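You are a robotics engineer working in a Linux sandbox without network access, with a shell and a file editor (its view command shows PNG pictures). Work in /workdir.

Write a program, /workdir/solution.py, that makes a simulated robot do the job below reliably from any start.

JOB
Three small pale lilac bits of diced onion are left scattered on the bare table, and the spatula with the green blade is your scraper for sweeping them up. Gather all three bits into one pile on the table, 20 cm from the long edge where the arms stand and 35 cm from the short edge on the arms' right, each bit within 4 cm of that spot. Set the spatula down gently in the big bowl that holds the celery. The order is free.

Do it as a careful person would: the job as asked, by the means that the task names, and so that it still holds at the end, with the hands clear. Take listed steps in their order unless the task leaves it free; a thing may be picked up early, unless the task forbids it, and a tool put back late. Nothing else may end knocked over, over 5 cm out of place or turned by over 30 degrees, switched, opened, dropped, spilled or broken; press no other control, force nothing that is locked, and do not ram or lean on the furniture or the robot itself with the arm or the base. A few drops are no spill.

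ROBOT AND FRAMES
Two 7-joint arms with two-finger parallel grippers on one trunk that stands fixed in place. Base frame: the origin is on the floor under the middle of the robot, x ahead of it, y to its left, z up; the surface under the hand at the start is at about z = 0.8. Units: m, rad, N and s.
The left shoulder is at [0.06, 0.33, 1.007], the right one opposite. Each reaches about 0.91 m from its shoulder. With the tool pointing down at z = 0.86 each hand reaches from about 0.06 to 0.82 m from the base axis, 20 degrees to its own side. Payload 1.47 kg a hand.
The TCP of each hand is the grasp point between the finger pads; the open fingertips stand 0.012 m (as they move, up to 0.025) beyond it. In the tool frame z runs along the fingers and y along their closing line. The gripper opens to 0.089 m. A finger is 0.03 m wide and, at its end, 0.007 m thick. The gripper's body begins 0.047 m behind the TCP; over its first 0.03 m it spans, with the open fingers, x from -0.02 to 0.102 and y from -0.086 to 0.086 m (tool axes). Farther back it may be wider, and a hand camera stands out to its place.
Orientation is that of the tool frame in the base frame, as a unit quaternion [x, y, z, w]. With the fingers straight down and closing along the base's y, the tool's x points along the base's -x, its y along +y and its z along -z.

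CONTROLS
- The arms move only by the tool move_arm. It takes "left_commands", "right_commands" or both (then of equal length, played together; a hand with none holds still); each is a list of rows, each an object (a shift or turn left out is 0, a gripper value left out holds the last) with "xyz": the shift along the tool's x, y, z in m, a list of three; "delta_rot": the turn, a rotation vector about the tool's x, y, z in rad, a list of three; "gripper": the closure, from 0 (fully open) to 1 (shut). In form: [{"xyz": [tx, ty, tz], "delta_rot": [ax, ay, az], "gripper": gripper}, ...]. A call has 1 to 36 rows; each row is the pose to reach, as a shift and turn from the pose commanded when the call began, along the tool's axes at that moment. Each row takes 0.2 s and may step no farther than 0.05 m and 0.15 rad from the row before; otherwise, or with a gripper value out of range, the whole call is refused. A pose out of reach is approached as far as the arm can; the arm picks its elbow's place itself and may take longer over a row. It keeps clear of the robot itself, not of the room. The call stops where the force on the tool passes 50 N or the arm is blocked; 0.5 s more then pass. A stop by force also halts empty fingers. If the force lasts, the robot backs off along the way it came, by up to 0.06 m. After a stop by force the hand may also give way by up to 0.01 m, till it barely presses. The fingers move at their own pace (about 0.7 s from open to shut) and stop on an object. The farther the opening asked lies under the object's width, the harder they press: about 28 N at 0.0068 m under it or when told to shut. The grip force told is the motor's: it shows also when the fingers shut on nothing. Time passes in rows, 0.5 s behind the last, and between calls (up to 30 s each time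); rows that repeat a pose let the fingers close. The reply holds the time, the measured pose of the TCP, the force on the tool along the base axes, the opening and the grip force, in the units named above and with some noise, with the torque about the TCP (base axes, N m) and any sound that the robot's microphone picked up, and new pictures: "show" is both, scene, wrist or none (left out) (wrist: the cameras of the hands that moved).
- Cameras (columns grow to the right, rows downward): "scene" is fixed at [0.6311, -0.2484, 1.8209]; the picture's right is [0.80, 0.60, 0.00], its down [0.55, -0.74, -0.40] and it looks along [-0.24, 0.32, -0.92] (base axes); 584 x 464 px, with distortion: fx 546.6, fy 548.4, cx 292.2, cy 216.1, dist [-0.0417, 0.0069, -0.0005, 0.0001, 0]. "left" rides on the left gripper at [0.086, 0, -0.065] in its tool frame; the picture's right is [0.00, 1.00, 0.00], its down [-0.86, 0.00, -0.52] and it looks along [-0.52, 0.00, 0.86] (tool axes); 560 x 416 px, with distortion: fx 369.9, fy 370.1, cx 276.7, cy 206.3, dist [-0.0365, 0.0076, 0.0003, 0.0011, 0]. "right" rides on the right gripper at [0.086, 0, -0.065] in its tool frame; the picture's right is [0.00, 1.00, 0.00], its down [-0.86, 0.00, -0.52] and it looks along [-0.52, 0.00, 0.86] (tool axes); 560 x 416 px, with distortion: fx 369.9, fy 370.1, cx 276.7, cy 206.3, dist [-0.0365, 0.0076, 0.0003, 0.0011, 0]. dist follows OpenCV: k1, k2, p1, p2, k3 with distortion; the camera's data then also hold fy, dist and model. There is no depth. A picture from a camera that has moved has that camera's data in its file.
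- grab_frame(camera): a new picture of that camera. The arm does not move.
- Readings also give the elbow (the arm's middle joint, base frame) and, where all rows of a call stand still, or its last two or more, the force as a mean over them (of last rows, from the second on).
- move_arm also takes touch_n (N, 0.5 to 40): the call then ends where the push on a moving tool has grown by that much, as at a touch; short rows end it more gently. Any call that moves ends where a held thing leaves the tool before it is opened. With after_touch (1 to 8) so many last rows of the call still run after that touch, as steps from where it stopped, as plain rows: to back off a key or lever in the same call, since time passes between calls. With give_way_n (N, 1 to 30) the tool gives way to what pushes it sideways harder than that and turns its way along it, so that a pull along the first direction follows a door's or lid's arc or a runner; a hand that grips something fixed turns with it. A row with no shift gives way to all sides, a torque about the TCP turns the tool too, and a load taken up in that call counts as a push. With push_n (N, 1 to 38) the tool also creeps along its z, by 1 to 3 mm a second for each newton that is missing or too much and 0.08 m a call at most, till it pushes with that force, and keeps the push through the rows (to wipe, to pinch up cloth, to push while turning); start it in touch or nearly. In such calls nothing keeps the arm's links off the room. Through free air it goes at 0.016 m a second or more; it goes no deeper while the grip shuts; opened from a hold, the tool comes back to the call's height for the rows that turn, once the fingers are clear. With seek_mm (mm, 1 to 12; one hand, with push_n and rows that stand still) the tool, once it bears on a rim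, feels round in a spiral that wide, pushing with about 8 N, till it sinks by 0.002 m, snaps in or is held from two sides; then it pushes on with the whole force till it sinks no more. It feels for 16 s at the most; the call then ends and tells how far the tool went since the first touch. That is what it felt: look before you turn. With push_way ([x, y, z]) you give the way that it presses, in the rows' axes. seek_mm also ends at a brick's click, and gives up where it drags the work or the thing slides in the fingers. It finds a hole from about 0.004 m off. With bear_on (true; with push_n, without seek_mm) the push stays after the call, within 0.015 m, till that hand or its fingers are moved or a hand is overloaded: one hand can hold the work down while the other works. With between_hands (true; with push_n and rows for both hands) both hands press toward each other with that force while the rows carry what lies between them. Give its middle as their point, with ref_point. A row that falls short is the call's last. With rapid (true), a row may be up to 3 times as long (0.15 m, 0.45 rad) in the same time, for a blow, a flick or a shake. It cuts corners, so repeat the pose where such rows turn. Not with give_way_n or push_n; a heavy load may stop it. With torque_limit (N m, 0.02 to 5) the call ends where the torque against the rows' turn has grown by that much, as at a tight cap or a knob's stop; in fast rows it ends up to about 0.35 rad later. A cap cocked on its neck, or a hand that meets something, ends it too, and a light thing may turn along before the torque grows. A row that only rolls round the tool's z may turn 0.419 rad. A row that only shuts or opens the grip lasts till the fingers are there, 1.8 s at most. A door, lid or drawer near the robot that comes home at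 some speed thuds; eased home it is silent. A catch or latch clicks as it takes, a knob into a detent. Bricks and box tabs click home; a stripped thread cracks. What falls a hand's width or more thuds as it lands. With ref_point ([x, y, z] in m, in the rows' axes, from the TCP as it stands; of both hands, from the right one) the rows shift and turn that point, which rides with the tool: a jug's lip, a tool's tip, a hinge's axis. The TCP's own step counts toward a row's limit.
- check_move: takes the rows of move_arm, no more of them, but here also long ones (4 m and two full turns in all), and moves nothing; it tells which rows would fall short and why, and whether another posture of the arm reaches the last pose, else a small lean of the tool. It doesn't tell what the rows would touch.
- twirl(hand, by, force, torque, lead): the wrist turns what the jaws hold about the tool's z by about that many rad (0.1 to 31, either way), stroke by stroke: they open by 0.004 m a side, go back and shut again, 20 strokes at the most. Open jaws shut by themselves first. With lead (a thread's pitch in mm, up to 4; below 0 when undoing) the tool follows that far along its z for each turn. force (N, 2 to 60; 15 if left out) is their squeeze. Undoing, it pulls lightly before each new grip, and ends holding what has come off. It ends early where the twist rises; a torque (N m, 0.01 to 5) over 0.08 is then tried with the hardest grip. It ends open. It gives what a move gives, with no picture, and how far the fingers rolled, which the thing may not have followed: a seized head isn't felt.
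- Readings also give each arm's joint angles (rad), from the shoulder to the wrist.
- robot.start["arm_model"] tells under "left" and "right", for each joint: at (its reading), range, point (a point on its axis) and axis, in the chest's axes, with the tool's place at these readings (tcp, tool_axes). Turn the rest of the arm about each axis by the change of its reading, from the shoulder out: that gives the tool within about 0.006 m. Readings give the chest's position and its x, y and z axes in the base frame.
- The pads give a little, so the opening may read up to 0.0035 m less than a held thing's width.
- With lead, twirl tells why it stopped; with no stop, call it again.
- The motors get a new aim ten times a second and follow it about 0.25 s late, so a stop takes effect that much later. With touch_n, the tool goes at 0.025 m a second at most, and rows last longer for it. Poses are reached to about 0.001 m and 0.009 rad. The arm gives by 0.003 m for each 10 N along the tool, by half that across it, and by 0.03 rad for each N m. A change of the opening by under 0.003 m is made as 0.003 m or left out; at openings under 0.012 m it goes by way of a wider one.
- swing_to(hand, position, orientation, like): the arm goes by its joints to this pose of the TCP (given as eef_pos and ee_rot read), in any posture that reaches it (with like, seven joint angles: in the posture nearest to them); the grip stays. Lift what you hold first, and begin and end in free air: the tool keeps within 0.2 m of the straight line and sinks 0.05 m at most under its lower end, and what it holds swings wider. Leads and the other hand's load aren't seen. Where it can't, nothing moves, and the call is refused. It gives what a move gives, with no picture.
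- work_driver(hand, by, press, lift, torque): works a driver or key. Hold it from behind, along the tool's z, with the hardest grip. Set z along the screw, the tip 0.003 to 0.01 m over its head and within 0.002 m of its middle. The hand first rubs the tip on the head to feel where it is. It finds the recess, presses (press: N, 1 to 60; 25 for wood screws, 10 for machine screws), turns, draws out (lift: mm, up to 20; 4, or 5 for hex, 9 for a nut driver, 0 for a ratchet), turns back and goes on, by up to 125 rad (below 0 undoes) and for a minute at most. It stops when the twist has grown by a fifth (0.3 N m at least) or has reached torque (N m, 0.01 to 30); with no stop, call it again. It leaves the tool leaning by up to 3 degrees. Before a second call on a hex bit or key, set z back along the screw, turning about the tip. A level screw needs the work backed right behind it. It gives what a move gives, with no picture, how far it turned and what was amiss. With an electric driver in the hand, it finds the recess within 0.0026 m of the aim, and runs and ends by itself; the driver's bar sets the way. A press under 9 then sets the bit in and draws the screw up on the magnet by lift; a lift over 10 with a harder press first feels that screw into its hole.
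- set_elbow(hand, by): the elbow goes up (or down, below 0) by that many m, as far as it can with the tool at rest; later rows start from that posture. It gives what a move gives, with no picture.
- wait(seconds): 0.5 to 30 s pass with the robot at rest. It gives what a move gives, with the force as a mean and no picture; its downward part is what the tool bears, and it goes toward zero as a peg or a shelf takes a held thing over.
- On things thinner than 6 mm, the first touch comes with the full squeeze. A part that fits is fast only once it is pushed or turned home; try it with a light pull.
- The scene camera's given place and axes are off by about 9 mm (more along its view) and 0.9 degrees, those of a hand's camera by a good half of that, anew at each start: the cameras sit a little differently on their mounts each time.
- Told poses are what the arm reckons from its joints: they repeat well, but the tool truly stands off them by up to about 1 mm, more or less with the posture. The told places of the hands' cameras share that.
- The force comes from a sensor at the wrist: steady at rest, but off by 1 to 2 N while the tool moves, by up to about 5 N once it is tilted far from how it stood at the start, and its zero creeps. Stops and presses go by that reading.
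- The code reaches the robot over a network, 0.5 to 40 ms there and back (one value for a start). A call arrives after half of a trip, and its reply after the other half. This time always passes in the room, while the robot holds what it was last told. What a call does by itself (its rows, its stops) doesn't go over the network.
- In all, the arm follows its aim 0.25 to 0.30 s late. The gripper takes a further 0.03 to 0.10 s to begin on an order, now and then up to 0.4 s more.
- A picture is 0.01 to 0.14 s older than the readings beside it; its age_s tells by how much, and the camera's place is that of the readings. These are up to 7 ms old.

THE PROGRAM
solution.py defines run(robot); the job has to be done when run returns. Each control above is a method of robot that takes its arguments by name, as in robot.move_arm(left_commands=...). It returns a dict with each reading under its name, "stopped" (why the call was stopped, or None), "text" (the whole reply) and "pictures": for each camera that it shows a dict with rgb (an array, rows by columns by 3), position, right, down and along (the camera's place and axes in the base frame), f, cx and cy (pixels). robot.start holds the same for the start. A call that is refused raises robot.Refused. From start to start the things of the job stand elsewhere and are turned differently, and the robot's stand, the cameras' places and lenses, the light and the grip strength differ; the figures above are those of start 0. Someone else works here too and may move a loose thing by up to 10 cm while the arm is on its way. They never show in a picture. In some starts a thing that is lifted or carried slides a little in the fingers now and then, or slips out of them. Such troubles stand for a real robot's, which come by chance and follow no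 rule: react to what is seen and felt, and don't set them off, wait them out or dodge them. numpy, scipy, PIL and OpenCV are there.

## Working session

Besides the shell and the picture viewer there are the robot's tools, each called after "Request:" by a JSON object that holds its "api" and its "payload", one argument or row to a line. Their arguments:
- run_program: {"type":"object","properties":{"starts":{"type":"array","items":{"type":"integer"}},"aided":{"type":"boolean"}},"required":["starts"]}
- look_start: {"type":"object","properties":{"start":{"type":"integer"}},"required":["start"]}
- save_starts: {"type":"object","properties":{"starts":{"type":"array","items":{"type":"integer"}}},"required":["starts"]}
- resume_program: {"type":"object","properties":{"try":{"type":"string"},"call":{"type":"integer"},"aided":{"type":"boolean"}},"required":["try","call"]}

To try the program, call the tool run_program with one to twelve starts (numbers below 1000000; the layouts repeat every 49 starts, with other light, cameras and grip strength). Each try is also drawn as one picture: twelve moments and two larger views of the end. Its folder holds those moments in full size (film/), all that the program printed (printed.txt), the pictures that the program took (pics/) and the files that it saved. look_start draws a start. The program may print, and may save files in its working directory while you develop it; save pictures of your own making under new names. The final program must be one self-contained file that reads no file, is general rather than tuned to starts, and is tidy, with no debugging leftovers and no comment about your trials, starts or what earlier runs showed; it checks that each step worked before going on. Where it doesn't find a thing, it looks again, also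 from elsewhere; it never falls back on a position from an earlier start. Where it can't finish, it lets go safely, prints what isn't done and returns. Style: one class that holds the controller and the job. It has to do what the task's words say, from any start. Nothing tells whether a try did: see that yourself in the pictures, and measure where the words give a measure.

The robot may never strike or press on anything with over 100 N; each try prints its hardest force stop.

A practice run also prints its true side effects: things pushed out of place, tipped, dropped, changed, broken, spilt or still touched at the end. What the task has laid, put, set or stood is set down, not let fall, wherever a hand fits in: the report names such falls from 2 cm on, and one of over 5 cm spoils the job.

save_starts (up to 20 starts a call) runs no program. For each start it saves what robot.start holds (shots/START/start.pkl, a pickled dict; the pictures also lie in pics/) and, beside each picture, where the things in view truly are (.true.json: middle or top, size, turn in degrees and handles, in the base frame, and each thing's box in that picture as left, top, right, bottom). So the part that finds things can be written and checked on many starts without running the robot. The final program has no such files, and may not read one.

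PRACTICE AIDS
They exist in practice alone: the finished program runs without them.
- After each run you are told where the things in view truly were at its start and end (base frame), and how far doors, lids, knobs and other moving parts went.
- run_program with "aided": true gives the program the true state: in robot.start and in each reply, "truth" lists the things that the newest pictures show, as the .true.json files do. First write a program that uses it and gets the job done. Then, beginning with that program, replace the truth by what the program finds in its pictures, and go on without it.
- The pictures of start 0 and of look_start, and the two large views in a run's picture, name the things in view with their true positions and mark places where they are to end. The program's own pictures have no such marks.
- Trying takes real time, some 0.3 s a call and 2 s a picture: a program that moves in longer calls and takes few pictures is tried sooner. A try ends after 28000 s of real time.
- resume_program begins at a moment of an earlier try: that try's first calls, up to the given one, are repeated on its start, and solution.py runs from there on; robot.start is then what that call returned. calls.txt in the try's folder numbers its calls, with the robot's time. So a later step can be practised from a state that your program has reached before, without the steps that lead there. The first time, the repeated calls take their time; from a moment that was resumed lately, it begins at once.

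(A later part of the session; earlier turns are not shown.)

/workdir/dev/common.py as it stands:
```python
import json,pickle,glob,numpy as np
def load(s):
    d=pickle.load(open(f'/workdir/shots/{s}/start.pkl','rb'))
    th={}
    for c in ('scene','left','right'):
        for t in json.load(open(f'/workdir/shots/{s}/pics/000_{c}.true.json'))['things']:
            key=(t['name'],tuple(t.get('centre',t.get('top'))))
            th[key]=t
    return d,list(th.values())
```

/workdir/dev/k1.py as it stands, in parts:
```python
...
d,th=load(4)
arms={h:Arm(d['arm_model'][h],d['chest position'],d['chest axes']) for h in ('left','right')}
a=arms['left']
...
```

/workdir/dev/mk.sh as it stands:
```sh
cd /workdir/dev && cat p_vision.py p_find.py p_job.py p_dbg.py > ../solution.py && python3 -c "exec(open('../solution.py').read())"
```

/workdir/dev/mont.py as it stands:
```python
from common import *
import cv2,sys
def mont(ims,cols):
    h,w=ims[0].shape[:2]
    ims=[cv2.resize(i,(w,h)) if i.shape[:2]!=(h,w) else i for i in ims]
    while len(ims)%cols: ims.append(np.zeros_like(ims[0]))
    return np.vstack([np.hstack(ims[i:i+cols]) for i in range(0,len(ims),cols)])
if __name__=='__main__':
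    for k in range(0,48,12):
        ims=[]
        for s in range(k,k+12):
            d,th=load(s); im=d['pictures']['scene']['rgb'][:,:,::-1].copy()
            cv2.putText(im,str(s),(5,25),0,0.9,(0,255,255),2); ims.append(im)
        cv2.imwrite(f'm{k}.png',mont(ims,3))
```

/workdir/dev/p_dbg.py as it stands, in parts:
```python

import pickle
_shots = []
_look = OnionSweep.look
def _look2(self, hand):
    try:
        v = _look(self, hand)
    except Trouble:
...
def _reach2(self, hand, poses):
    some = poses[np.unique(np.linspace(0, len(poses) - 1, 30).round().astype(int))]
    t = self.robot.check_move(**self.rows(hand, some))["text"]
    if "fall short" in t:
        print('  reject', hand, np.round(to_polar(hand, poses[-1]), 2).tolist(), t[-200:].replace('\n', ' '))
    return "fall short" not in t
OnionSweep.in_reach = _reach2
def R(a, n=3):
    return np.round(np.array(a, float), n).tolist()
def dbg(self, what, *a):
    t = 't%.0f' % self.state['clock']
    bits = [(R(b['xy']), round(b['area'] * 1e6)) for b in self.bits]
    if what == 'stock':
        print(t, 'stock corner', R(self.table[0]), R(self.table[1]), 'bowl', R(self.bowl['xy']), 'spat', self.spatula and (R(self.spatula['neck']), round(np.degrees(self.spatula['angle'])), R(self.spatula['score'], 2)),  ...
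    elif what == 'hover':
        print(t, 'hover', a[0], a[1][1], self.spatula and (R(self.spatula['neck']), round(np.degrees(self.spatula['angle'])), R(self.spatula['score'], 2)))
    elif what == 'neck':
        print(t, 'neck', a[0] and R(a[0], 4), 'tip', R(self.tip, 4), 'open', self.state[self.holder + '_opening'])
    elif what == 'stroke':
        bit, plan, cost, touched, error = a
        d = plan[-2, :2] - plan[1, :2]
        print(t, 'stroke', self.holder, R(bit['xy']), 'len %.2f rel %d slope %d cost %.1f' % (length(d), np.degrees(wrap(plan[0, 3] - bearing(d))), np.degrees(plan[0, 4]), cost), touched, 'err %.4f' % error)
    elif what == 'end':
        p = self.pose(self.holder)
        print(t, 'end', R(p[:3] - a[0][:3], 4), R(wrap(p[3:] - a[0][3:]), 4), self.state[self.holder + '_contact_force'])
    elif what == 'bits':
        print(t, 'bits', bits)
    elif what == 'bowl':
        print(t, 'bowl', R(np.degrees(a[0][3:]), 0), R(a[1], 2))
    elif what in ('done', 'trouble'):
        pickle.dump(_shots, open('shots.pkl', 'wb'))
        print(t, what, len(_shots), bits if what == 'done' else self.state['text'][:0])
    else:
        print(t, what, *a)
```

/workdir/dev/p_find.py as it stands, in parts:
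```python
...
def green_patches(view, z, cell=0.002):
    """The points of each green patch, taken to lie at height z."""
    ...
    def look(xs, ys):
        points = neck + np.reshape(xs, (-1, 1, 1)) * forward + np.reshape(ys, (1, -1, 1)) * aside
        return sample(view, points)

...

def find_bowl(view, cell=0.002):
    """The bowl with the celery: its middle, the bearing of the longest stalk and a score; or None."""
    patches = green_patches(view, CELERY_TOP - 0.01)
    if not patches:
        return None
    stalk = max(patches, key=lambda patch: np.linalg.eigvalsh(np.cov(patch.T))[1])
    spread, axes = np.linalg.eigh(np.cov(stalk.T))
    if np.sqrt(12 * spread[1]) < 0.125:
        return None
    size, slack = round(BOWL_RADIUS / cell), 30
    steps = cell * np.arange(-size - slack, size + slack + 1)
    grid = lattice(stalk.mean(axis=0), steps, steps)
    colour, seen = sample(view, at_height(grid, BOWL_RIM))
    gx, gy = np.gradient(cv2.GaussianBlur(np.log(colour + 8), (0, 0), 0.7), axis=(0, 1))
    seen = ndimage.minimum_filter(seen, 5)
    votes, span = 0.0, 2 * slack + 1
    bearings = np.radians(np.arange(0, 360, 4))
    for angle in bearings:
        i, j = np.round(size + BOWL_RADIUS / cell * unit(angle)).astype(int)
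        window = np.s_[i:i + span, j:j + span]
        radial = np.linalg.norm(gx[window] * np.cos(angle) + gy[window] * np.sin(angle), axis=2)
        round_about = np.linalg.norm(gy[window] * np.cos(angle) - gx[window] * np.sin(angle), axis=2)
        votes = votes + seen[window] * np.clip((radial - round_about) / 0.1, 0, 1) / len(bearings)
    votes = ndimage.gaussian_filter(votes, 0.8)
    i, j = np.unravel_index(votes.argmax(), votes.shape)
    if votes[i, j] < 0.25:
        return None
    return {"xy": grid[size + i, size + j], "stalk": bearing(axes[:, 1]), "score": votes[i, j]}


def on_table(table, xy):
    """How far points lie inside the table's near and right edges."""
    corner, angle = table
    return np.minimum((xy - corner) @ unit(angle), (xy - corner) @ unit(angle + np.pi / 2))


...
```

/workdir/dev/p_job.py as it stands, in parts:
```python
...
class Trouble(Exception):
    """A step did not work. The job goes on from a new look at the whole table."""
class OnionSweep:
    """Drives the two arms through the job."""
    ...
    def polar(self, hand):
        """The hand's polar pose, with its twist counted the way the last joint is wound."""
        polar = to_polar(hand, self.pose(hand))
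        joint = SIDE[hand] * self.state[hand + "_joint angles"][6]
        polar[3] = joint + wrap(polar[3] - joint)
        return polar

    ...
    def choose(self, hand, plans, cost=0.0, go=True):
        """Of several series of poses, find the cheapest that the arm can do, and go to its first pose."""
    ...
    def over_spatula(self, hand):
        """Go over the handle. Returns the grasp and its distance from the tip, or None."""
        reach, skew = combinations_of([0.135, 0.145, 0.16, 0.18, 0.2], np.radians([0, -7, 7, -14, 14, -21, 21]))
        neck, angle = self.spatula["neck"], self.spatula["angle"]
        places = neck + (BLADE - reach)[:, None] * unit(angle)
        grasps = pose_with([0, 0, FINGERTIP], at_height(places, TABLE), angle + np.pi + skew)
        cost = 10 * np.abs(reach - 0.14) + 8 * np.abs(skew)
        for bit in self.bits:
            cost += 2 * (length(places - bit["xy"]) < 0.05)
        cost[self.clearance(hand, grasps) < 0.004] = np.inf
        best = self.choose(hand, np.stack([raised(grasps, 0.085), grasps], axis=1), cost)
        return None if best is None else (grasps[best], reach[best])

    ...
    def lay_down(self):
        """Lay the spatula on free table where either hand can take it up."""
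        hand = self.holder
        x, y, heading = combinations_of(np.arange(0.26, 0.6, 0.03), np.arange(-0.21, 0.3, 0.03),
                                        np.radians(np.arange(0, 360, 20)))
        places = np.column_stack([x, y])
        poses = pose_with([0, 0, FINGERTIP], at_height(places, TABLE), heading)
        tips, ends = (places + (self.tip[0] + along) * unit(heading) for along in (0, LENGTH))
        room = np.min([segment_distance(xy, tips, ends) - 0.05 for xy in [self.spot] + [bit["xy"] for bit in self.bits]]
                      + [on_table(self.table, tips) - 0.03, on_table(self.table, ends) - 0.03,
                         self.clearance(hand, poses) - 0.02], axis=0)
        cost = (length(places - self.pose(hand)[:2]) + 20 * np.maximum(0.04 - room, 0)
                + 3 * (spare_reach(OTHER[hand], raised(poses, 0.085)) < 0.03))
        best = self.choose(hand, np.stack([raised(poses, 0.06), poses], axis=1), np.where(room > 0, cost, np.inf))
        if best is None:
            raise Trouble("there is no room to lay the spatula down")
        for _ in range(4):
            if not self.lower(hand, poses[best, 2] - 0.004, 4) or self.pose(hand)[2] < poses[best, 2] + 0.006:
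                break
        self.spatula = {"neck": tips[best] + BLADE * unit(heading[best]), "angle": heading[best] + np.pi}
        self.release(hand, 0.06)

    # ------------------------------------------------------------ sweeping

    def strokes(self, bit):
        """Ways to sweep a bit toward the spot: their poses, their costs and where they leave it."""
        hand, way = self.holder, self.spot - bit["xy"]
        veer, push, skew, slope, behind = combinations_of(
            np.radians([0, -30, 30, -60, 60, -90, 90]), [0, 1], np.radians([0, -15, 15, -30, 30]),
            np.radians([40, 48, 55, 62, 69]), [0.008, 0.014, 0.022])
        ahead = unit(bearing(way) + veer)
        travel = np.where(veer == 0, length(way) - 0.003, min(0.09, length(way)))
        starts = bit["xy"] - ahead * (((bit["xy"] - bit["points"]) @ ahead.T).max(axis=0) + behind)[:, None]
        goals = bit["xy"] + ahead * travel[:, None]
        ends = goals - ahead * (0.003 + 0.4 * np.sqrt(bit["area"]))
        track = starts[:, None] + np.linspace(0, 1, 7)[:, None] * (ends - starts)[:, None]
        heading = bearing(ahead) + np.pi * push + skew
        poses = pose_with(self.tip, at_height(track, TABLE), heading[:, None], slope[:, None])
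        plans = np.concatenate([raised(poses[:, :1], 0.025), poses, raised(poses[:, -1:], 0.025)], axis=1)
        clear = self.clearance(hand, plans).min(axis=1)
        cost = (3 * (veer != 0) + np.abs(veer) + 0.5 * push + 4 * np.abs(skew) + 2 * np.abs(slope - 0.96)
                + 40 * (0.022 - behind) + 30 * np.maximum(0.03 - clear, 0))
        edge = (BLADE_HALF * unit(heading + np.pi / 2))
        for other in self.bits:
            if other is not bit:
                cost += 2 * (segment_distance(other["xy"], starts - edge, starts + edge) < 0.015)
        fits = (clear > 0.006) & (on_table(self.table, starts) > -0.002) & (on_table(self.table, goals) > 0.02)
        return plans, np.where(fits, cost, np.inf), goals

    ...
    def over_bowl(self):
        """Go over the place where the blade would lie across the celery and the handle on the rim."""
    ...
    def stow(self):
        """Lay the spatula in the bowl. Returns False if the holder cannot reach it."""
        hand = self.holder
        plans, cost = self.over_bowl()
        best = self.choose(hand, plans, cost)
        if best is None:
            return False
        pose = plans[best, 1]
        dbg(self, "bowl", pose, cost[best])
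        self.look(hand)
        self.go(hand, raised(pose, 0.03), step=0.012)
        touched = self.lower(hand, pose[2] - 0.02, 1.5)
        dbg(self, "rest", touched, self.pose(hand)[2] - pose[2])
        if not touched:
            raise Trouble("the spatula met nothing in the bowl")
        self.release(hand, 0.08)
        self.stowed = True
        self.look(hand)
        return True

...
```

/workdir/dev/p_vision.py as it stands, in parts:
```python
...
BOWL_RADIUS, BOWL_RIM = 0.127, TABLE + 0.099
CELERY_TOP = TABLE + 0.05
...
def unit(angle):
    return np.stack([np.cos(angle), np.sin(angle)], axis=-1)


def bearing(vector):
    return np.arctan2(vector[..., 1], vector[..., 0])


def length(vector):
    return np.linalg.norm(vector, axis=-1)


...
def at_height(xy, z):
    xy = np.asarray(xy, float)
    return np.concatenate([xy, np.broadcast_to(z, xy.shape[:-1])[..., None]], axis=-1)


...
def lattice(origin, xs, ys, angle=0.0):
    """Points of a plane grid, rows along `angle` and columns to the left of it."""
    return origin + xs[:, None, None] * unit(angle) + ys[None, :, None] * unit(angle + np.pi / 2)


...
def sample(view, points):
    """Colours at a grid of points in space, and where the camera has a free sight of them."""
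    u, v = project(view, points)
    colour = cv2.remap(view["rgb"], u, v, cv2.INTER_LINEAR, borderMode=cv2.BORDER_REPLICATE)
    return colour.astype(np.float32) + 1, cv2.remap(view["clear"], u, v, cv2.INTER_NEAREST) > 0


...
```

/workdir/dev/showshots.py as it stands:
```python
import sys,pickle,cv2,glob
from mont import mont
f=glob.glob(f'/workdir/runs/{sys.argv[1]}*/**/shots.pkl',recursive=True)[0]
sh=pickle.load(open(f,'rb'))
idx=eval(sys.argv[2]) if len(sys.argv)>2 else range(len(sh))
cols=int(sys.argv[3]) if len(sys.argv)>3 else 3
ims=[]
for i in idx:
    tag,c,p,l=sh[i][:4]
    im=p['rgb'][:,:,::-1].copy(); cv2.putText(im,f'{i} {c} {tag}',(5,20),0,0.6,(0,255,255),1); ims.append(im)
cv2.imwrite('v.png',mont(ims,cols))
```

```bash
cd /workdir/dev && python3 showshots.py 013 "[10,11,12,13,15,19,20,21]" 4 && python3 -c "
import cv2; i=cv2.imread('v.png'); cv2.imwrite('v.png',cv2.resize(i,None,fx=0.75,fy=0.75,interpolation=cv2.INTER_AREA))"
```

```text
(no output)
```

View /workdir/dev/v.png

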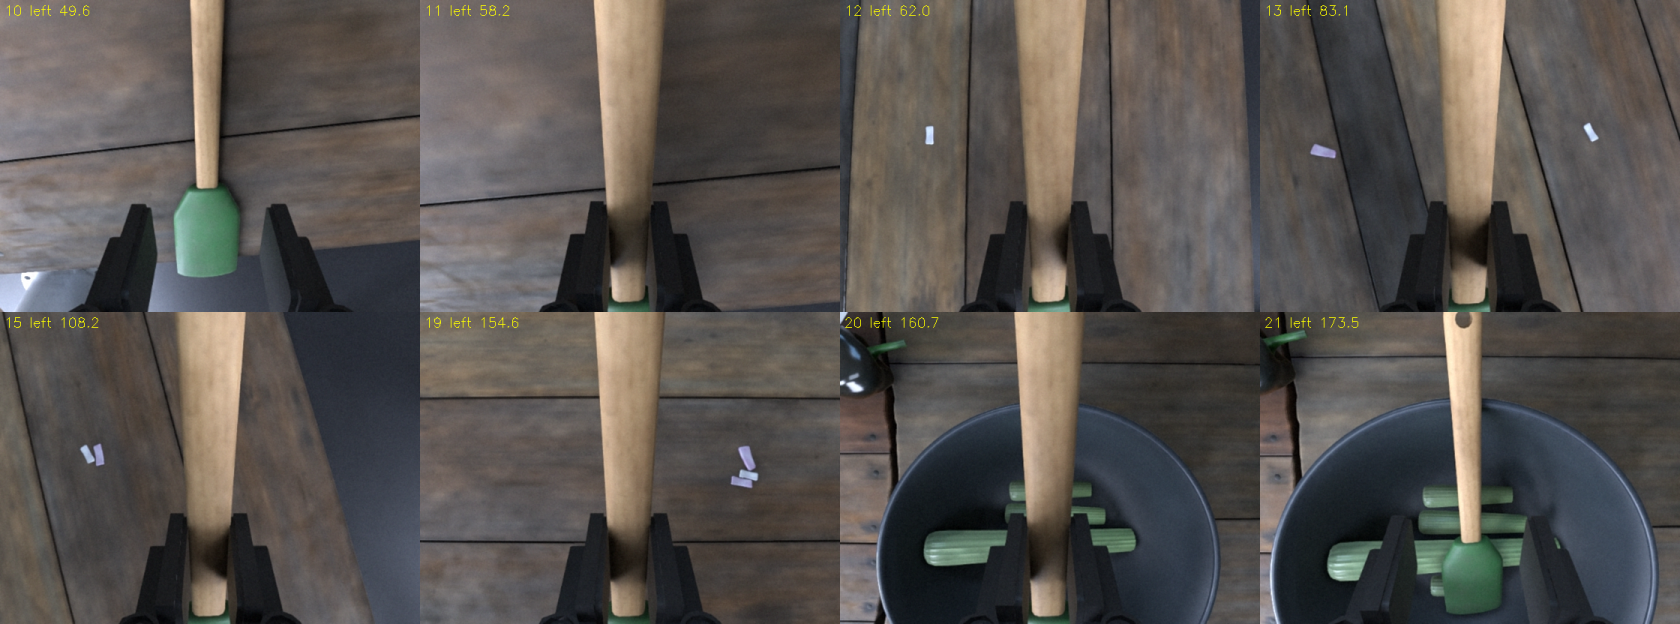

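```bash
cd /workdir/dev && python3 - <<'EOF'
s=open('p_find.py').read()
old=s[s.index('def find_bowl'):s.index('def on_table')]
new='''def find_rim(view, near, slack, cell=0.002):
    """The middle of the bowl's rim, at most `slack` from a guess, and a score; or None."""
    size, slack = round(BOWL_RADIUS / cell), round(slack / cell)
    steps = cell * np.arange(-size - slack, size + slack + 1)
    grid = lattice(near, steps, steps)
    colour, seen = sample(view, at_height(grid, BOWL_RIM))
    gx, gy = np.gradient(cv2.GaussianBlur(np.log(colour + 8), (0, 0), 0.7), axis=(0, 1))
    seen = ndimage.minimum_filter(seen, 5)
    votes, span = 0.0, 2 * slack + 1
    bearings = np.radians(np.arange(0, 360, 4))
    for angle in bearings:
        i, j = np.round(size + BOWL_RADIUS / cell * unit(angle)).astype(int)
        window = np.s_[i:i + span, j:j + span]
        radial = length(gx[window] * np.cos(angle) + gy[window] * np.sin(angle))
        round_about = length(gy[window] * np.cos(angle) - gx[window] * np.sin(angle))
        votes = votes + seen[window] * np.clip((radial - round_about) / 0.1, 0, 1) / len(bearings)
    votes = ndimage.gaussian_filter(votes, 0.8)
    i, j = np.unravel_index(votes.argmax(), votes.shape)
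    return {"xy": grid[size + i, size + j], "score": votes[i, j]} if votes[i, j] > 0.2 else None


def find_bowl(view):
    """The bowl with the celery: its middle, the bearing of the longest stalk and a score; or None."""
    patches = green_patches(view, CELERY_TOP - 0.01)
    if not patches:
        return None
    stalk = max(patches, key=lambda patch: np.linalg.eigvalsh(np.cov(patch.T))[1])
    spread, axes = np.linalg.eigh(np.cov(stalk.T))
    rim = np.sqrt(12 * spread[1]) > 0.125 and find_rim(view, stalk.mean(axis=0), 0.06)
    return dict(rim, stalk=bearing(axes[:, 1])) if rim and rim["score"] > 0.3 else None


'''
s=s.replace(old,new)
open('p_find.py','w').write(s)

s=open('p_job.py').read()
s=s.replace('''        goals = bit["xy"] + ahead * travel[:, None]
        ends = goals - ahead * (0.003 + 0.4 * np.sqrt(bit["area"]))
''','''        goals = bit["xy"] + ahead * travel[:, None]
        heap = sum(other["area"] for other in self.bits if other is bit or length(other["xy"] - self.spot) < 0.025)
        ends = goals - ahead * 0.9 * np.sqrt(heap)
''').replace("length(way) - 0.003, min","length(way), min")
s=s.replace("[0.135, 0.145, 0.16, 0.18, 0.2]","[0.135, 0.15, 0.165, 0.18, 0.2]").replace("cost = 10 * np.abs(reach - 0.14) +","cost = 10 * (reach - 0.135) +")
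s=s.replace('''        plans, cost = self.over_bowl()
        best = self.choose(hand, plans, cost)
        if best is None:
            return False
        pose = plans[best, 1]
        dbg(self, "bowl", pose, cost[best])
        self.look(hand)
''','''        for _ in range(4):
            plans, cost = self.over_bowl()
            best = self.choose(hand, plans, cost)
            if best is None:
                return False
            rim = find_rim(self.look(hand), self.bowl["xy"], 0.11)
            dbg(self, "bowl", plans[best, 1], cost[best], rim)
            if not rim:
                raise Trouble("the bowl is no longer where it was")
            moved = length(rim["xy"] - self.bowl["xy"]) > 0.006
            self.bowl["xy"] = rim["xy"]
            if not moved:
                break
        else:
            raise Trouble("the bowl does not stand still")
        pose = plans[best, 1]
''')
open('p_job.py','w').write(s)

s=open('p_dbg.py').read()
s=s.replace("import pickle\n","""import pickle
_log = open('log.txt', 'w')
def P(*a, loud=False):
    print(*a, file=_log, flush=True)
    if loud: print(*a)
""")
s=s.replace("print(t,","P(t,").replace("print('  reject'","P('  reject'")
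s=s.replace("R(a[1], 2))","R(a[1], 2), a[2] and (R(a[2]['xy'] - self.bowl['xy']), R(a[2]['score'], 2)))")
s=s.replace("self.state['text'][:0])","self.state['text'][:0])\n        if what == 'done': print('ok' if self.stowed else 'NOT STOWED', 'spot', R(self.spot), 'shots', len(_shots))")
open('p_dbg.py','w').write(s)
EOF
sh mk.sh
```

```text
(no output)
```

Request:
{"api": "run_program", "payload": {
  "starts": [1,2,3,4,5,6,7,8]
}}

```text
start 1: the program ran to its end; ended at 260 s after 283 calls; force stops 0; side effects: none; picture: runs/014_start1/film.png
truly, at the start (base frame, m): silicone spatula middle [0.369, 0.173, 0.806], turned -50.0 degrees; onion piece middle [0.449, -0.22, 0.801], turned -20.0 degrees; plank table top [0.72, 0.41, 0.8], turned -90.0 degrees; onion piece middle [0.378, -0.376, 0.801], turned -15.0 degrees; onion piece middle [0.424, -0.269, 0.802], turned 53.0 degrees; enamel bowl middle [0.721, 0.105, 0.849], turned -90.0 degrees
truly, at the end (base frame, m): silicone spatula middle [0.369, 0.173, 0.806], turned -50.0 degrees; onion piece middle [0.449, -0.22, 0.801], turned -20.0 degrees; plank table top [0.72, 0.41, 0.8], turned -90.0 degrees; onion piece middle [0.378, -0.376, 0.801], turned -15.0 degrees; onion piece middle [0.424, -0.269, 0.802], turned 53.0 degrees; enamel bowl middle [0.721, 0.105, 0.849], turned -90.0 degrees
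Starting over: the spatula is no longer where it was
Starting over: the spatula is no longer where it was
Starting over: the spatula is no longer where it was
Starting over: the spatula is no longer where it was
Starting over: the spatula is no longer where it was
NOT STOWED spot [0.362, -0.157] shots 55

start 2: the program ran to its end; ended at 254 s after 165 calls; force stops 0; side effects: none; picture: runs/014_start2/film.png
truly, at the start (base frame, m): silicone spatula middle [0.268, 0.31, 0.806], turned 14.0 degrees; onion piece middle [0.35, 0.113, 0.801], turned 119.0 degrees; onion piece middle [0.551, -0.156, 0.801], turned -21.0 degrees; onion piece middle [0.493, -0.241, 0.802], turned 149.0 degrees; enamel bowl middle [0.721, 0.155, 0.849], turned -90.0 degrees
truly, at the end (base frame, m): silicone spatula middle [0.776, 0.147, 0.873], turned 173.0 degrees; onion piece middle [0.376, -0.092, 0.801], turned 177.0 degrees; onion piece middle [0.365, -0.11, 0.801], turned -14.0 degrees; onion piece middle [0.351, -0.127, 0.802], turned 170.0 degrees; enamel bowl middle [0.721, 0.155, 0.849], turned -90.0 degrees
Starting over: the bowl is no longer where it was
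ok spot [0.363, -0.106] shots 33

start 3: the program ran to its end; ended at 258 s after 268 calls; force stops 0; side effects: none; picture: runs/014_start3/film.png
truly, at the start (base frame, m): silicone spatula middle [0.489, 0.392, 0.806], turned -78.0 degrees; onion piece middle [0.376, 0.09, 0.801], turned -107.0 degrees; plank table top [0.72, 0.46, 0.8], turned -90.0 degrees; onion piece middle [0.521, -0.329, 0.801], turned 31.0 degrees; onion piece middle [0.301, -0.051, 0.802], turned 150.0 degrees; enamel bowl middle [0.721, 0.155, 0.849], turned -90.0 degrees; celery stick middle [0.67, 0.155, 0.808], turned -92.0 degrees
truly, at the end (base frame, m): silicone spatula middle [0.489, 0.392, 0.806], turned -78.0 degrees; plank table top [0.72, 0.46, 0.8], turned -90.0 degrees; onion piece middle [0.521, -0.329, 0.801], turned 31.0 degrees; onion piece middle [0.301, -0.051, 0.802], turned 150.0 degrees; enamel bowl middle [0.721, 0.155, 0.849], turned -90.0 degrees
Starting over: the spatula is no longer where it was
Starting over: the spatula is no longer where it was
Starting over: the spatula is no longer where it was
Starting over: the spatula is no longer where it was
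Starting over: the spatula is no longer where it was
NOT STOWED spot [0.362, -0.108] shots 55

start 4: the program ran to its end; ended at 205 s after 165 calls; force stops 0; side effects: none; picture: runs/014_start4/film.png
truly, at the start (base frame, m): silicone spatula middle [0.37, 0.279, 0.806], turned -26.0 degrees; onion piece middle [0.48, 0.011, 0.801], turned -42.0 degrees; plank table top [0.72, 0.46, 0.8], turned -90.0 degrees; onion piece middle [0.535, -0.092, 0.801], turned 130.0 degrees; onion piece middle [0.449, -0.058, 0.802], turned 121.0 degrees; enamel bowl middle [0.721, 0.155, 0.849], turned -90.0 degrees
truly, at the end (base frame, m): silicone spatula middle [0.774, 0.154, 0.872], turned -180.0 degrees; onion piece middle [0.363, -0.1, 0.801], turned -67.0 degrees; plank table top [0.72, 0.46, 0.8], turned -90.0 degrees; onion piece middle [0.374, -0.106, 0.801], turned 116.0 degrees; onion piece middle [0.365, -0.114, 0.802], turned 156.0 degrees; enamel bowl middle [0.721, 0.155, 0.849], turned -90.0 degrees
ok spot [0.362, -0.106] shots 22

start 5: the program ran to its end; ended at 246 s after 203 calls; force stops 0; side effects: none; picture: runs/014_start5/film.png
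truly, at the start (base frame, m): silicone spatula middle [0.371, 0.129, 0.806], turned 89.0 degrees; onion piece middle [0.249, 0.066, 0.801], turned -55.0 degrees; plank table top [0.72, 0.46, 0.8], turned -90.0 degrees; onion piece middle [0.559, -0.155, 0.801], turned 50.0 degrees; onion piece middle [0.698, -0.025, 0.802], turned -21.0 degrees; enamel bowl middle [0.721, 0.155, 0.849], turned -90.0 degrees; celery stick middle [0.67, 0.155, 0.808], turned -92.0 degrees
truly, at the end (base frame, m): silicone spatula middle [0.371, 0.129, 0.806], turned 89.0 degrees; onion piece middle [0.249, 0.066, 0.801], turned -55.0 degrees; plank table top [0.72, 0.46, 0.8], turned -90.0 degrees; onion piece middle [0.559, -0.155, 0.801], turned 50.0 degrees; onion piece middle [0.698, -0.025, 0.802], turned -21.0 degrees; enamel bowl middle [0.721, 0.155, 0.849], turned -90.0 degrees
Starting over: the spatula is no longer where it was
Starting over: the spatula is no longer where it was
Starting over: the spatula is no longer where it was
Starting over: the spatula is no longer where it was
Starting over: the spatula is no longer where it was
NOT STOWED spot [0.363, -0.107] shots 55

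start 6: the program ran to its end; ended at 375 s after 269 calls; force stops 0; side effects: none; picture: runs/014_start6/film.png
truly, at the start (base frame, m): silicone spatula middle [0.433, 0.168, 0.806], turned -94.0 degrees; onion piece middle [0.249, 0.262, 0.801], turned 141.0 degrees; onion piece middle [0.216, -0.097, 0.801], turned 12.0 degrees; onion piece middle [0.627, 0.031, 0.802], turned -151.0 degrees; enamel bowl middle [0.721, 0.206, 0.849], turned -90.0 degrees
truly, at the end (base frame, m): silicone spatula middle [0.777, 0.197, 0.874], turned 173.0 degrees; onion piece middle [0.354, -0.055, 0.801], turned -34.0 degrees; onion piece middle [0.372, -0.062, 0.802], turned -87.0 degrees; enamel bowl middle [0.721, 0.206, 0.849], turned -90.0 degrees
Starting over: the blade caught on something
Starting over: the bowl is no longer where it was
ok spot [0.364, -0.057] shots 50

start 7: the program crashed; ended at 199 s after 154 calls; force stops 0; side effects: none; picture: runs/014_start7/film.png
truly, at the start (base frame, m): silicone spatula middle [0.526, 0.485, 0.806], turned 81.0 degrees; plank table top [0.72, 0.51, 0.8], turned -90.0 degrees; onion piece middle [0.545, -0.098, 0.801], turned 57.0 degrees; onion piece middle [0.392, 0.041, 0.802], turned 68.0 degrees; enamel bowl middle [0.721, 0.205, 0.849], turned -90.0 degrees
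truly, at the end (base frame, m): silicone spatula middle [0.409, 0.057, 0.807], turned 120.0 degrees; onion piece middle [0.362, -0.049, 0.801], turned 169.0 degrees; plank table top [0.72, 0.51, 0.8], turned -90.0 degrees; onion piece middle [0.365, -0.062, 0.801], turned 110.0 degrees; onion piece middle [0.364, -0.042, 0.802], turned 30.0 degrees; enamel bowl middle [0.721, 0.205, 0.849], turned -90.0 degrees
Starting over: the spatula is no longer where it was
Traceback (most recent call last):
  File "solution.py", line 956, in run
    OnionSweep(robot).run()
    ~~~~~~~~~~~~~~~~~~~~~^^
  File "solution.py", line 945, in run
    self.work()
    ~~~~~~~~~^^
  File "solution.py", line 927, in work
    self.survey()
    ~~~~~~~~~~~^^
  File "solution.py", line 701, in survey
    self.take_stock(views)
    ~~~~~~~~~~~~~~~^^^^^^^
  File "solution.py", line 719, in take_stock
    others = standing_things(views, self.table) & (length(MAP - self.bowl["xy"]) > BOWL_RADIUS + 0.07)
             ~~~~~~~~~~~~~~~^^^^^^^^^^^^^^^^^^^
  File "solution.py", line 461, in standing_things
    usual = np.median(np.concatenate([warmth[seen] for warmth, seen in tops]))
                      ~~~~~~~~~~~~~~^^^^^^^^^^^^^^^^^^^^^^^^^^^^^^^^^^^^^^^^^
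ValueError: need at least one array to concatenate

start 8: the program ran to its end; ended at 251 s after 230 calls; force stops 0; side effects: none; picture: runs/014_start8/film.png
truly, at the start (base frame, m): silicone spatula middle [0.451, 0.273, 0.806], turned 123.0 degrees; onion piece middle [0.249, 0.124, 0.801], turned -11.0 degrees; plank table top [0.72, 0.46, 0.8], turned -90.0 degrees; onion piece middle [0.602, -0.197, 0.802], turned -179.0 degrees; enamel bowl middle [0.721, 0.155, 0.849], turned -90.0 degrees
truly, at the end (base frame, m): silicone spatula middle [0.451, 0.273, 0.806], turned 123.0 degrees; onion piece middle [0.602, -0.197, 0.802], turned -179.0 degrees; enamel bowl middle [0.721, 0.155, 0.849], turned -90.0 degrees
Starting over: the spatula is no longer where it was
Starting over: the spatula is no longer where it was
Starting over: the spatula is no longer where it was
Starting over: the spatula does not lie still
Starting over: the spatula is no longer where it was
NOT STOWED spot [0.363, -0.107] shots 64
```

```bash
cd /workdir/runs && wc -l ../solution.py; head -8 014_start1/log.txt | cut -c1-260; echo; grep -h -e bowl\ \\[ 014_start2/log.txt 014_start4/log.txt 014_start6/log.txt | grep -v stock; echo; cut -c1-250 014_start7/log.txt | grep -v neck | head -30; cd ../dev; cat > sv.py <<'EOF'
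import sys,pickle,cv2,glob
from mont import mont
ims=[]
for a in sys.argv[2:]:
    r,idx=a.split(':')
    sh=pickle.load(open(f'/workdir/runs/{r}/shots.pkl','rb'))
    for i in eval('['+idx+']'):
        tag,c,p,l=sh[i]
        im=p['rgb'][:,:,::-1].copy(); cv2.putText(im,f'{r} {i} {c} {tag}',(5,20),0,0.6,(0,255,255),1); ims.append(im)
m=mont(ims,int(sys.argv[1])); k=min(1,1500/m.shape[1])
cv2.imwrite('v.png',cv2.resize(m,None,fx=k,fy=k,interpolation=cv2.INTER_AREA))
EOF
python3 sv.py 4 014_start1:10 014_start3:10 014_start5:10 014_start8:10 014_start2:19,20 014_start6:-1,-2
```

```text
1009 ../solution.py
t40 stock corner [0.162, -0.507] -0.0 bowl [0.723, 0.105] spat ([0.385, 0.155], 310, 1.67) [([0.377, -0.375], 127), ([0.423, -0.268], 173), ([0.448, -0.22], 110)]
  reject left [0.34, -0.47, 0.06, 2.74, 0.0, 0.0] left hand would fall short: row 24 (row 24: joint 2, 7 at its end (1 is at the shoulder); short by 0.002 m and 0.105 rad; another posture of the arm reaches the last pose)
  reject left [0.33, -0.45, 0.06, 2.72, 0.0, 0.0] left hand would fall short: row 24 (row 24: joint 2, 7 at its end (1 is at the shoulder); short by 0.001 m and 0.087 rad; another posture of the arm reaches the last pose)
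  reject left [0.32, -0.43, 0.06, 2.7, 0.0, 0.0] left hand would fall short: row 24 (row 24: joint 2, 7 at its end (1 is at the shoulder); short by 0.001 m and 0.087 rad; another posture of the arm reaches the last pose)
  reject left [0.3, -0.41, 0.06, 2.68, 0.0, 0.0] left hand would fall short: row 24 (row 24: joint 2, 7 at its end (1 is at the shoulder); short by 0.001 m and 0.087 rad; another posture of the arm reaches the last pose)
  reject left [0.29, -0.38, 0.06, 2.52, 0.0, 0.0] left hand would fall short: row 24 (row 24: joint 2, 7 at its end (1 is at the shoulder); short by 0.001 m and 0.07 rad; another posture of the arm reaches the last pose)
  reject left [0.34, -0.47, 0.06, 2.86, 0.0, 0.0] left hand would fall short: row 23 (row 23: joint 2, 7 at its end (1 is at the shoulder); short by 0.001 m and 0.122 rad; another posture of the arm reaches the last pose)
  reject left [0.34, -0.47, 0.06, 2.49, 0.0, 0.0] left hand would fall short: row 25 (row 25: joint 2, 7 at its end (1 is at the shoulder); short by 0.001 m and 0.07 rad; another posture of the arm reaches the last pose)

t154 bowl [150.0, 16.0, -35.0] 1.46 None
t234 bowl [352.0, 22.0, 0.0] 0.01 ([-0.004, 0.0], 0.32)
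t185 bowl [0.0, 22.0, 0.0] 0.0 ([-0.002, 0.0], 0.32)
t277 bowl [142.0, 21.0, -42.0] 2.47 None
t355 bowl [352.0, 22.0, 0.0] 0.01 ([-0.004, 0.0], 0.32)

t39 stock corner [0.162, -0.406] -0.003 bowl [0.722, 0.205] spat ([0.53, 0.512], 81, 1.84) [([0.392, 0.042], 190), ([0.274, -0.025], 134), ([0.545, -0.098], 126)]
t49 hover left 0.135 ([0.53, 0.512], 80, 1.42)
t70 stroke left [0.273, -0.024] len 0.12 rel -180 slope 55 cost 0.5 True err -0.0017
t76 end [-0.0002, -0.0005, 0.0002] [-0.0146, -0.0013, 0.0127] [-0.8, -0.6, 0.6]
t79 bits [([0.364, -0.05], 112), ([0.392, 0.042], 190), ([0.545, -0.098], 126)]
t90 stroke left [0.392, 0.042] len 0.12 rel 0 slope 55 cost 0.0 True err -0.0015
t96 end [0.0005, 0.0007, 0.0002] [0.0043, 0.0019, -0.0006] [1.3, -0.9, -0.9]
t99 bits [([0.366, -0.053], 294), ([0.544, -0.096], 141)]
  reject left [0.37, -1.23, 0.04, 1.01, 1.2, 0.0] left hand would fall short: row 22, 23, 24 (row 22: the arm would meet the robot's body; short by 0.011 m and 0.0 rad; another posture of the arm reaches the last pose)
  reject left [0.37, -1.23, 0.04, 1.01, 1.2, 0.0] left hand would fall short: row 22, 23, 24 (row 22: the arm would meet the robot's body; short by 0.011 m and 0.0 rad; another posture of the arm reaches the last pose)
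t111 stroke left [0.546, -0.097] len 0.20 rel -180 slope 69 cost 1.0 True err -0.0025
t120 end [-0.0003, 0.0005, -0.0001] [0.0025, -0.0099, 0.0009] [2.3, 0.4, 1.2]
t123 bits [([0.365, -0.052], 286), ([0.371, -0.08], 128)]
t134 stroke left [0.37, -0.08] len 0.04 rel -179 slope 55 cost 0.5 True err -0.0026
t136 end [-0.0005, -0.0004, -0.0002] [0.0013, -0.0035, -0.0029] [1.7, -0.3, -0.6]
t139 bits [([0.364, -0.049], 411)]
  reject left [0.63, -0.19, 0.12, 0.06, 0.39, 0.0] left hand would fall short: row 13, 14, 15, 16, 17, 18 (row 13: the arm is stretched; short by 0.012 m and 0.017 rad; another posture of the arm reaches the last pose)
  reject left [0.63, -0.21, 0.12, 0.34, 0.39, 0.0] left hand would fall short: row 13, 14, 15, 16, 17, 18 (row 13: joint 7 at its end (1 is at the shoulder); short by 0.015 m and 0.052 rad; another posture of the arm reaches the last pose)
  reject left [0.63, -0.17, 0.12, -0.22, 0.39, 0.0] left hand would fall short: row 13, 14, 15, 16, 17, 18 (row 13: the arm is stretched; short by 0.032 m and 0.052 rad; another posture of the arm reaches the last pose)
  reject left [0.63, -0.23, 0.12, 0.62, 0.39, 0.0] left hand would fall short: row 14, 15, 16, 17, 18, 19 (row 14: joint 7 at its end (1 is at the shoulder); short by 0.026 m and 0.105 rad; another posture of the arm reaches the last pose)
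  reject left [0.63, -0.15, 0.12, -0.5, 0.39, 0.0] left hand would fall short: row 12, 13, 14, 15, 16, 17, 18 (row 12: the arm is stretched; short by 0.006 m and 0.0 rad; another posture of the arm reaches the last pose)
  reject left [0.64, -0.19, 0.12, 0.06, 0.39, 0.0] left hand would fall short: row 13, 14, 15, 16, 17, 18 (row 13: the arm is stretched; short by 0.034 m and 0.087 rad; another posture of the arm reaches the last pose)
  reject left [0.64, -0.21, 0.12, 0.34, 0.39, 0.0] left hand would fall short: row 13, 14, 15, 16, 17, 18 (row 13: joint 7 at its end (1 is at the shoulder); short by 0.017 m and 0.052 rad; another posture of the arm reaches the last pose)
  reject left [0.64, -0.18, 0.12, -0.22, 0.39, 0.0] left hand would fall short: row 12, 13, 14, 15, 16, 17, 18 (row 12: the arm is stretched; short by 0.004 m and 0.0 rad; another posture of the arm reaches the last pose)
  reject left [0.64, -0.24, 0.12, 0.9, 0.39, 0.0] left hand would fall short: row 14, 15, 16, 17, 18, 19, 20, 21 (row 14: joint 7 at its end (1 is at the shoulder); short by 0.011 m and 0.052 rad; another posture of the arm reaches the last pose)
  reject left [0.64, -0.22, 0.12, 0.61, 0.39, 0.0] left hand would fall short: row 12, 13, 14, 15, 16, 17 (row 12: joint 7 at its end (1 is at the shoulder); short by 0.01 m and 0.035 rad; another posture of the arm reaches the last pose)
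  reject left [0.64, -0.14, 0.12, -0.78, 0.39, 0.0] left hand would fall short: row 12, 13, 14, 15, 16, 17, 18 (row 12: the arm is stretched; short by 0.011 m and 0.0 rad; another posture of the arm reaches the last pose)
  reject left [0.64, -0.16, 0.12, -0.49, 0.39, 0.0] left hand would fall short: row 12, 13, 14, 15, 16, 17, 18 (row 12: the arm is stretched; short by 0.007 m and 0.0 rad; another posture of the arm reaches the last pose)
  reject left [0.63, -0.14, 0.12, 0.01, 0.37, -0.12] left hand would fall short: row 13, 14, 15, 16, 17, 18 (row 13: the arm is stretched; short by 0.033 m and 0.07 rad; another posture of the arm reaches the last pose)
  reject left [0.64, -0.25, 0.12, 0.25, 0.37, 0.12] left hand would fall short: row 13, 14, 15, 16, 17, 18, 19 (row 13: the arm is stretched; short by 0.016 m and 0.052 rad; another posture of the arm reaches the last pose)
```

View /workdir/dev/v.png

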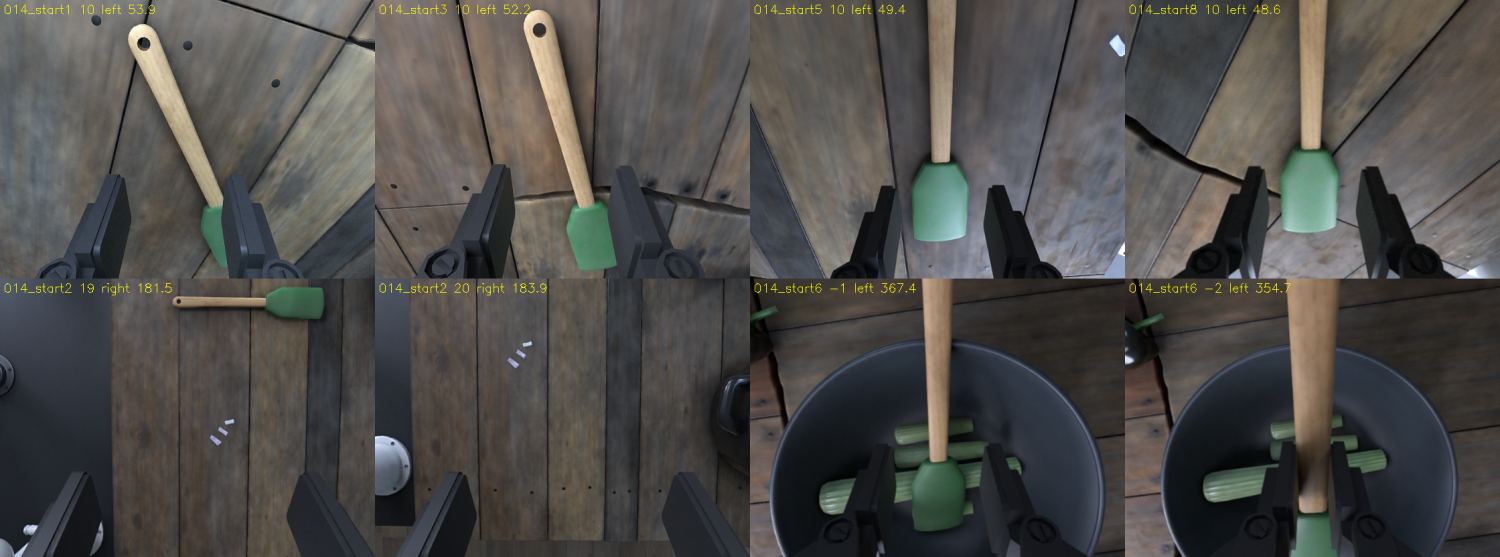

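```bash
cd /workdir/dev && python3 - <<'EOF'
from common import *
d,th=load(0)
for h in ('left','right'):
    m=d['arm_model'][h]; print(h,{k:np.round(v,3).tolist() for k,v in m.items()})
s=open('p_dbg.py').read()
s=s.replace("def R(a,","""_follow = OnionSweep.follow
def _follow2(self, hand, poses, *a, **k):
    try:
        return _follow(self, hand, poses, *a, **k)
    finally:
        if len(poses) > 5 and not k: P('    q', hand, R(self.polar(hand), 2), R(self.state[hand + '_joint angles'], 1), R(self.state[hand + '_elbow'], 2))
OnionSweep.follow = _follow2
def R(a,""")
s=s.replace("t[-200:]","t[28:150]")
open('p_dbg.py','w').write(s)
EOF
sh mk.sh; grep -v -e neck -e reject ../runs/014_start6/log.txt | cut -c1-170 | sed -n 3,16p
```

```text
t72 stroke left [0.217, -0.098] len 0.17 rel 0 slope 62 cost 0.2 True err -0.0020
t81 end [0.0005, -0.0005, 0.0004] [-0.0012, 0.0044, 0.0013] [0.4, -0.2, -0.4]
t84 bits [([0.359, -0.049], 118), ([0.25, 0.261], 117), ([0.628, 0.031], 195)]
t95 stroke left [0.627, 0.031] len 0.30 rel -180 slope 69 cost 1.6 True err -0.0024
t108 end [0.0003, -0.0008, 0.0002] [0.0078, -0.0026, -0.0039] [0.5, -0.4, -0.1]
t111 bits [([0.359, -0.049], 118), ([0.405, -0.081], 177), ([0.25, 0.261], 117)]
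t122 stroke left [0.405, -0.081] len 0.06 rel -179 slope 55 cost 0.5 True err -0.0025
t124 end [0.0004, -0.0001, 0.0007] [0.012, 0.0056, -0.0082] [1.8, -2.1, 2.8]
t128 bits [([0.359, -0.049], 121), ([0.371, -0.061], 189), ([0.25, 0.261], 117)]
t141 stroke left [0.249, 0.261] len 0.35 rel -180 slope 55 cost 0.5 True err -0.0025
t147 trouble 19 
t204 stock corner [0.164, -0.407] -0.0 bowl [0.722, 0.205] spat ([0.365, 0.186], 300, 1.73) [([0.284, 0.195], 121), ([0.367, -0.056], 336)]
t222 hover right 0.135 ([0.365, 0.186], 299, 1.52)
t240 stroke right [0.284, 0.195] len 0.27 rel -180 slope 55 cost 0.5 True err -0.0018Traceback (most recent call last):
  File "<stdin>", line 4, in <module>
    return _wrapfunc(a, 'round', decimals=decimals, out=out)
    return _wrapit(obj, method, *args, **kwds)
    result = getattr(arr, method)(*args, **kwds)
numpy._core._exceptions._UFuncOutputCastingError: Cannot cast ufunc 'multiply' output from dtype('float64') to dtype('bool') with casting rule 'same_kind'
```

Request:
{"api": "run_program", "payload": {
  "starts": [7]
}}

```text
start 7: the program ran to its end; ended at 150 s after 102 calls; force stops 0; side effects: none; picture: runs/015_start7/film.png
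truly, at the start (base frame, m): silicone spatula middle [0.526, 0.485, 0.806], turned 81.0 degrees; plank table top [0.72, 0.51, 0.8], turned -90.0 degrees; onion piece middle [0.545, -0.098, 0.801], turned 57.0 degrees; onion piece middle [0.392, 0.041, 0.802], turned 68.0 degrees; enamel bowl middle [0.721, 0.205, 0.849], turned -90.0 degrees
truly, at the end (base frame, m): silicone spatula middle [0.77, 0.203, 0.87], turned -178.0 degrees; onion piece middle [0.363, -0.057, 0.801], turned 158.0 degrees; plank table top [0.72, 0.51, 0.8], turned -90.0 degrees; onion piece middle [0.37, -0.076, 0.801], turned 111.0 degrees; onion piece middle [0.365, -0.049, 0.802], turned 18.0 degrees; enamel bowl middle [0.721, 0.205, 0.849], turned -90.0 degrees
ok spot [0.363, -0.056] shots 20
```

```bash
cd /workdir/runs; grep -e '    q' -e stroke -e hover 015_start7/log.txt | cut -c1-150
```

```text
t48 hover left 0.135 ([0.53, 0.512], 80, 1.41)
t69 stroke left [0.273, -0.024] len 0.12 rel -180 slope 55 cost 0.5 True err -0.0021
t89 stroke left [0.392, 0.042] len 0.12 rel 0 slope 55 cost 0.0 True err -0.0020
t110 stroke left [0.546, -0.097] len 0.20 rel -180 slope 69 cost 1.2 True err -0.0024
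```

```bash
cd /workdir/dev && python3 - <<'EOF'
from common import *
d,th=load(0)
for h in ('left','right'):
    m=d['arm_model'][h]; print(h,m['range'], m['at'] if h=='left' else '', m['point'] if h=='left' else '', m['axis'] if h=='left' else '', m['tcp'] if h=='left' else '')
s=open('p_dbg.py').read()
s=s.replace("def R(a,","""_follow = OnionSweep.follow
def _follow2(self, hand, poses, *a, **k):
    try:
        return _follow(self, hand, poses, *a, **k)
    finally:
        if len(poses) > 5 and not k: P('    q', hand, R(self.polar(hand), 2), R(self.state[hand + '_joint angles'], 1), R(self.state[hand + '_elbow'], 2))
OnionSweep.follow = _follow2
def R(a,""")
s=s.replace("t[-200:]","t[28:150]")
open('p_dbg.py','w').write(s)
EOF
sh mk.sh
```

```text
left [[-3.05433, 3.05433], [-2.02458, 2.05949], [-3.05433, 3.05433], [-0.05236, 3.15905], [-3.05433, 3.05433], [-1.65806, 3.10669], [-3.05433, 3.05433]] [0.87703, -0.40422, -0.24906, 1.9141, -0.09687, 1.62054, -2.49896] [[0.06, 0.33, 0.0], [0.06, 0.33, 0.0], [-0.0137, 0.4186, 0.2694], [0.0262, 0.3909, 0.2894], [0.3015, 0.1942, 0.3834], [0.3015, 0.1942, 0.3834], [0.3623, 0.1487, 0.2864]] [[0.0, 0.0, -1.0], [0.7689, 0.6394, 0.0], [0.2515, -0.3024, -0.9194], [0.6003, 0.7939, -0.0969], [-0.7996, 0.5985, -0.0495], [0.5993, 0.8005, -0.0003], [0.0004, 0.0001, 1.0]] [0.3622, 0.1487, 0.1366]
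right [[-3.05433, 3.05433], [-2.02458, 2.05949], [-3.05433, 3.05433], [-0.05236, 3.15905], [-3.05433, 3.05433], [-1.65806, 3.10669], [-3.05433, 3.05433]]    
```

Request:
{"api": "run_program", "payload": {
  "starts": [6]
}}

```text
start 6: the program crashed; ended at 322 s after 228 calls; force stops 0; side effects: none; picture: runs/016_start6/film.png
truly, at the start (base frame, m): silicone spatula middle [0.433, 0.168, 0.806], turned -94.0 degrees; onion piece middle [0.249, 0.262, 0.801], turned 141.0 degrees; onion piece middle [0.216, -0.097, 0.801], turned 12.0 degrees; onion piece middle [0.627, 0.031, 0.802], turned -151.0 degrees; enamel bowl middle [0.721, 0.206, 0.849], turned -90.0 degrees
truly, at the end (base frame, m): silicone spatula middle [0.44, 0.06, 0.806], turned 100.0 degrees; onion piece middle [0.368, -0.049, 0.801], turned -166.0 degrees; onion piece middle [0.358, -0.054, 0.801], turned -37.0 degrees; onion piece middle [0.371, -0.064, 0.802], turned -74.0 degrees; enamel bowl middle [0.721, 0.206, 0.849], turned -90.0 degrees
Starting over: a bit is not where it should be
Starting over: the spatula is no longer where it was
Traceback (most recent call last):
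  File "solution.py", line 956, in run
    OnionSweep(robot).run()
    ~~~~~~~~~~~~~~~~~~~~~^^
  File "solution.py", line 945, in run
    self.work()
    ~~~~~~~~~^^
  File "solution.py", line 927, in work
    self.survey()
    ~~~~~~~~~~~^^
  File "solution.py", line 701, in survey
    self.take_stock(views)
    ~~~~~~~~~~~~~~~^^^^^^^
  File "solution.py", line 719, in take_stock
    others = standing_things(views, self.table) & (length(MAP - self.bowl["xy"]) > BOWL_RADIUS + 0.07)
             ~~~~~~~~~~~~~~~^^^^^^^^^^^^^^^^^^^
  File "solution.py", line 461, in standing_things
    usual = np.median(np.concatenate([warmth[seen] for warmth, seen in tops]))
                      ~~~~~~~~~~~~~~^^^^^^^^^^^^^^^^^^^^^^^^^^^^^^^^^^^^^^^^^
ValueError: need at least one array to concatenate
```

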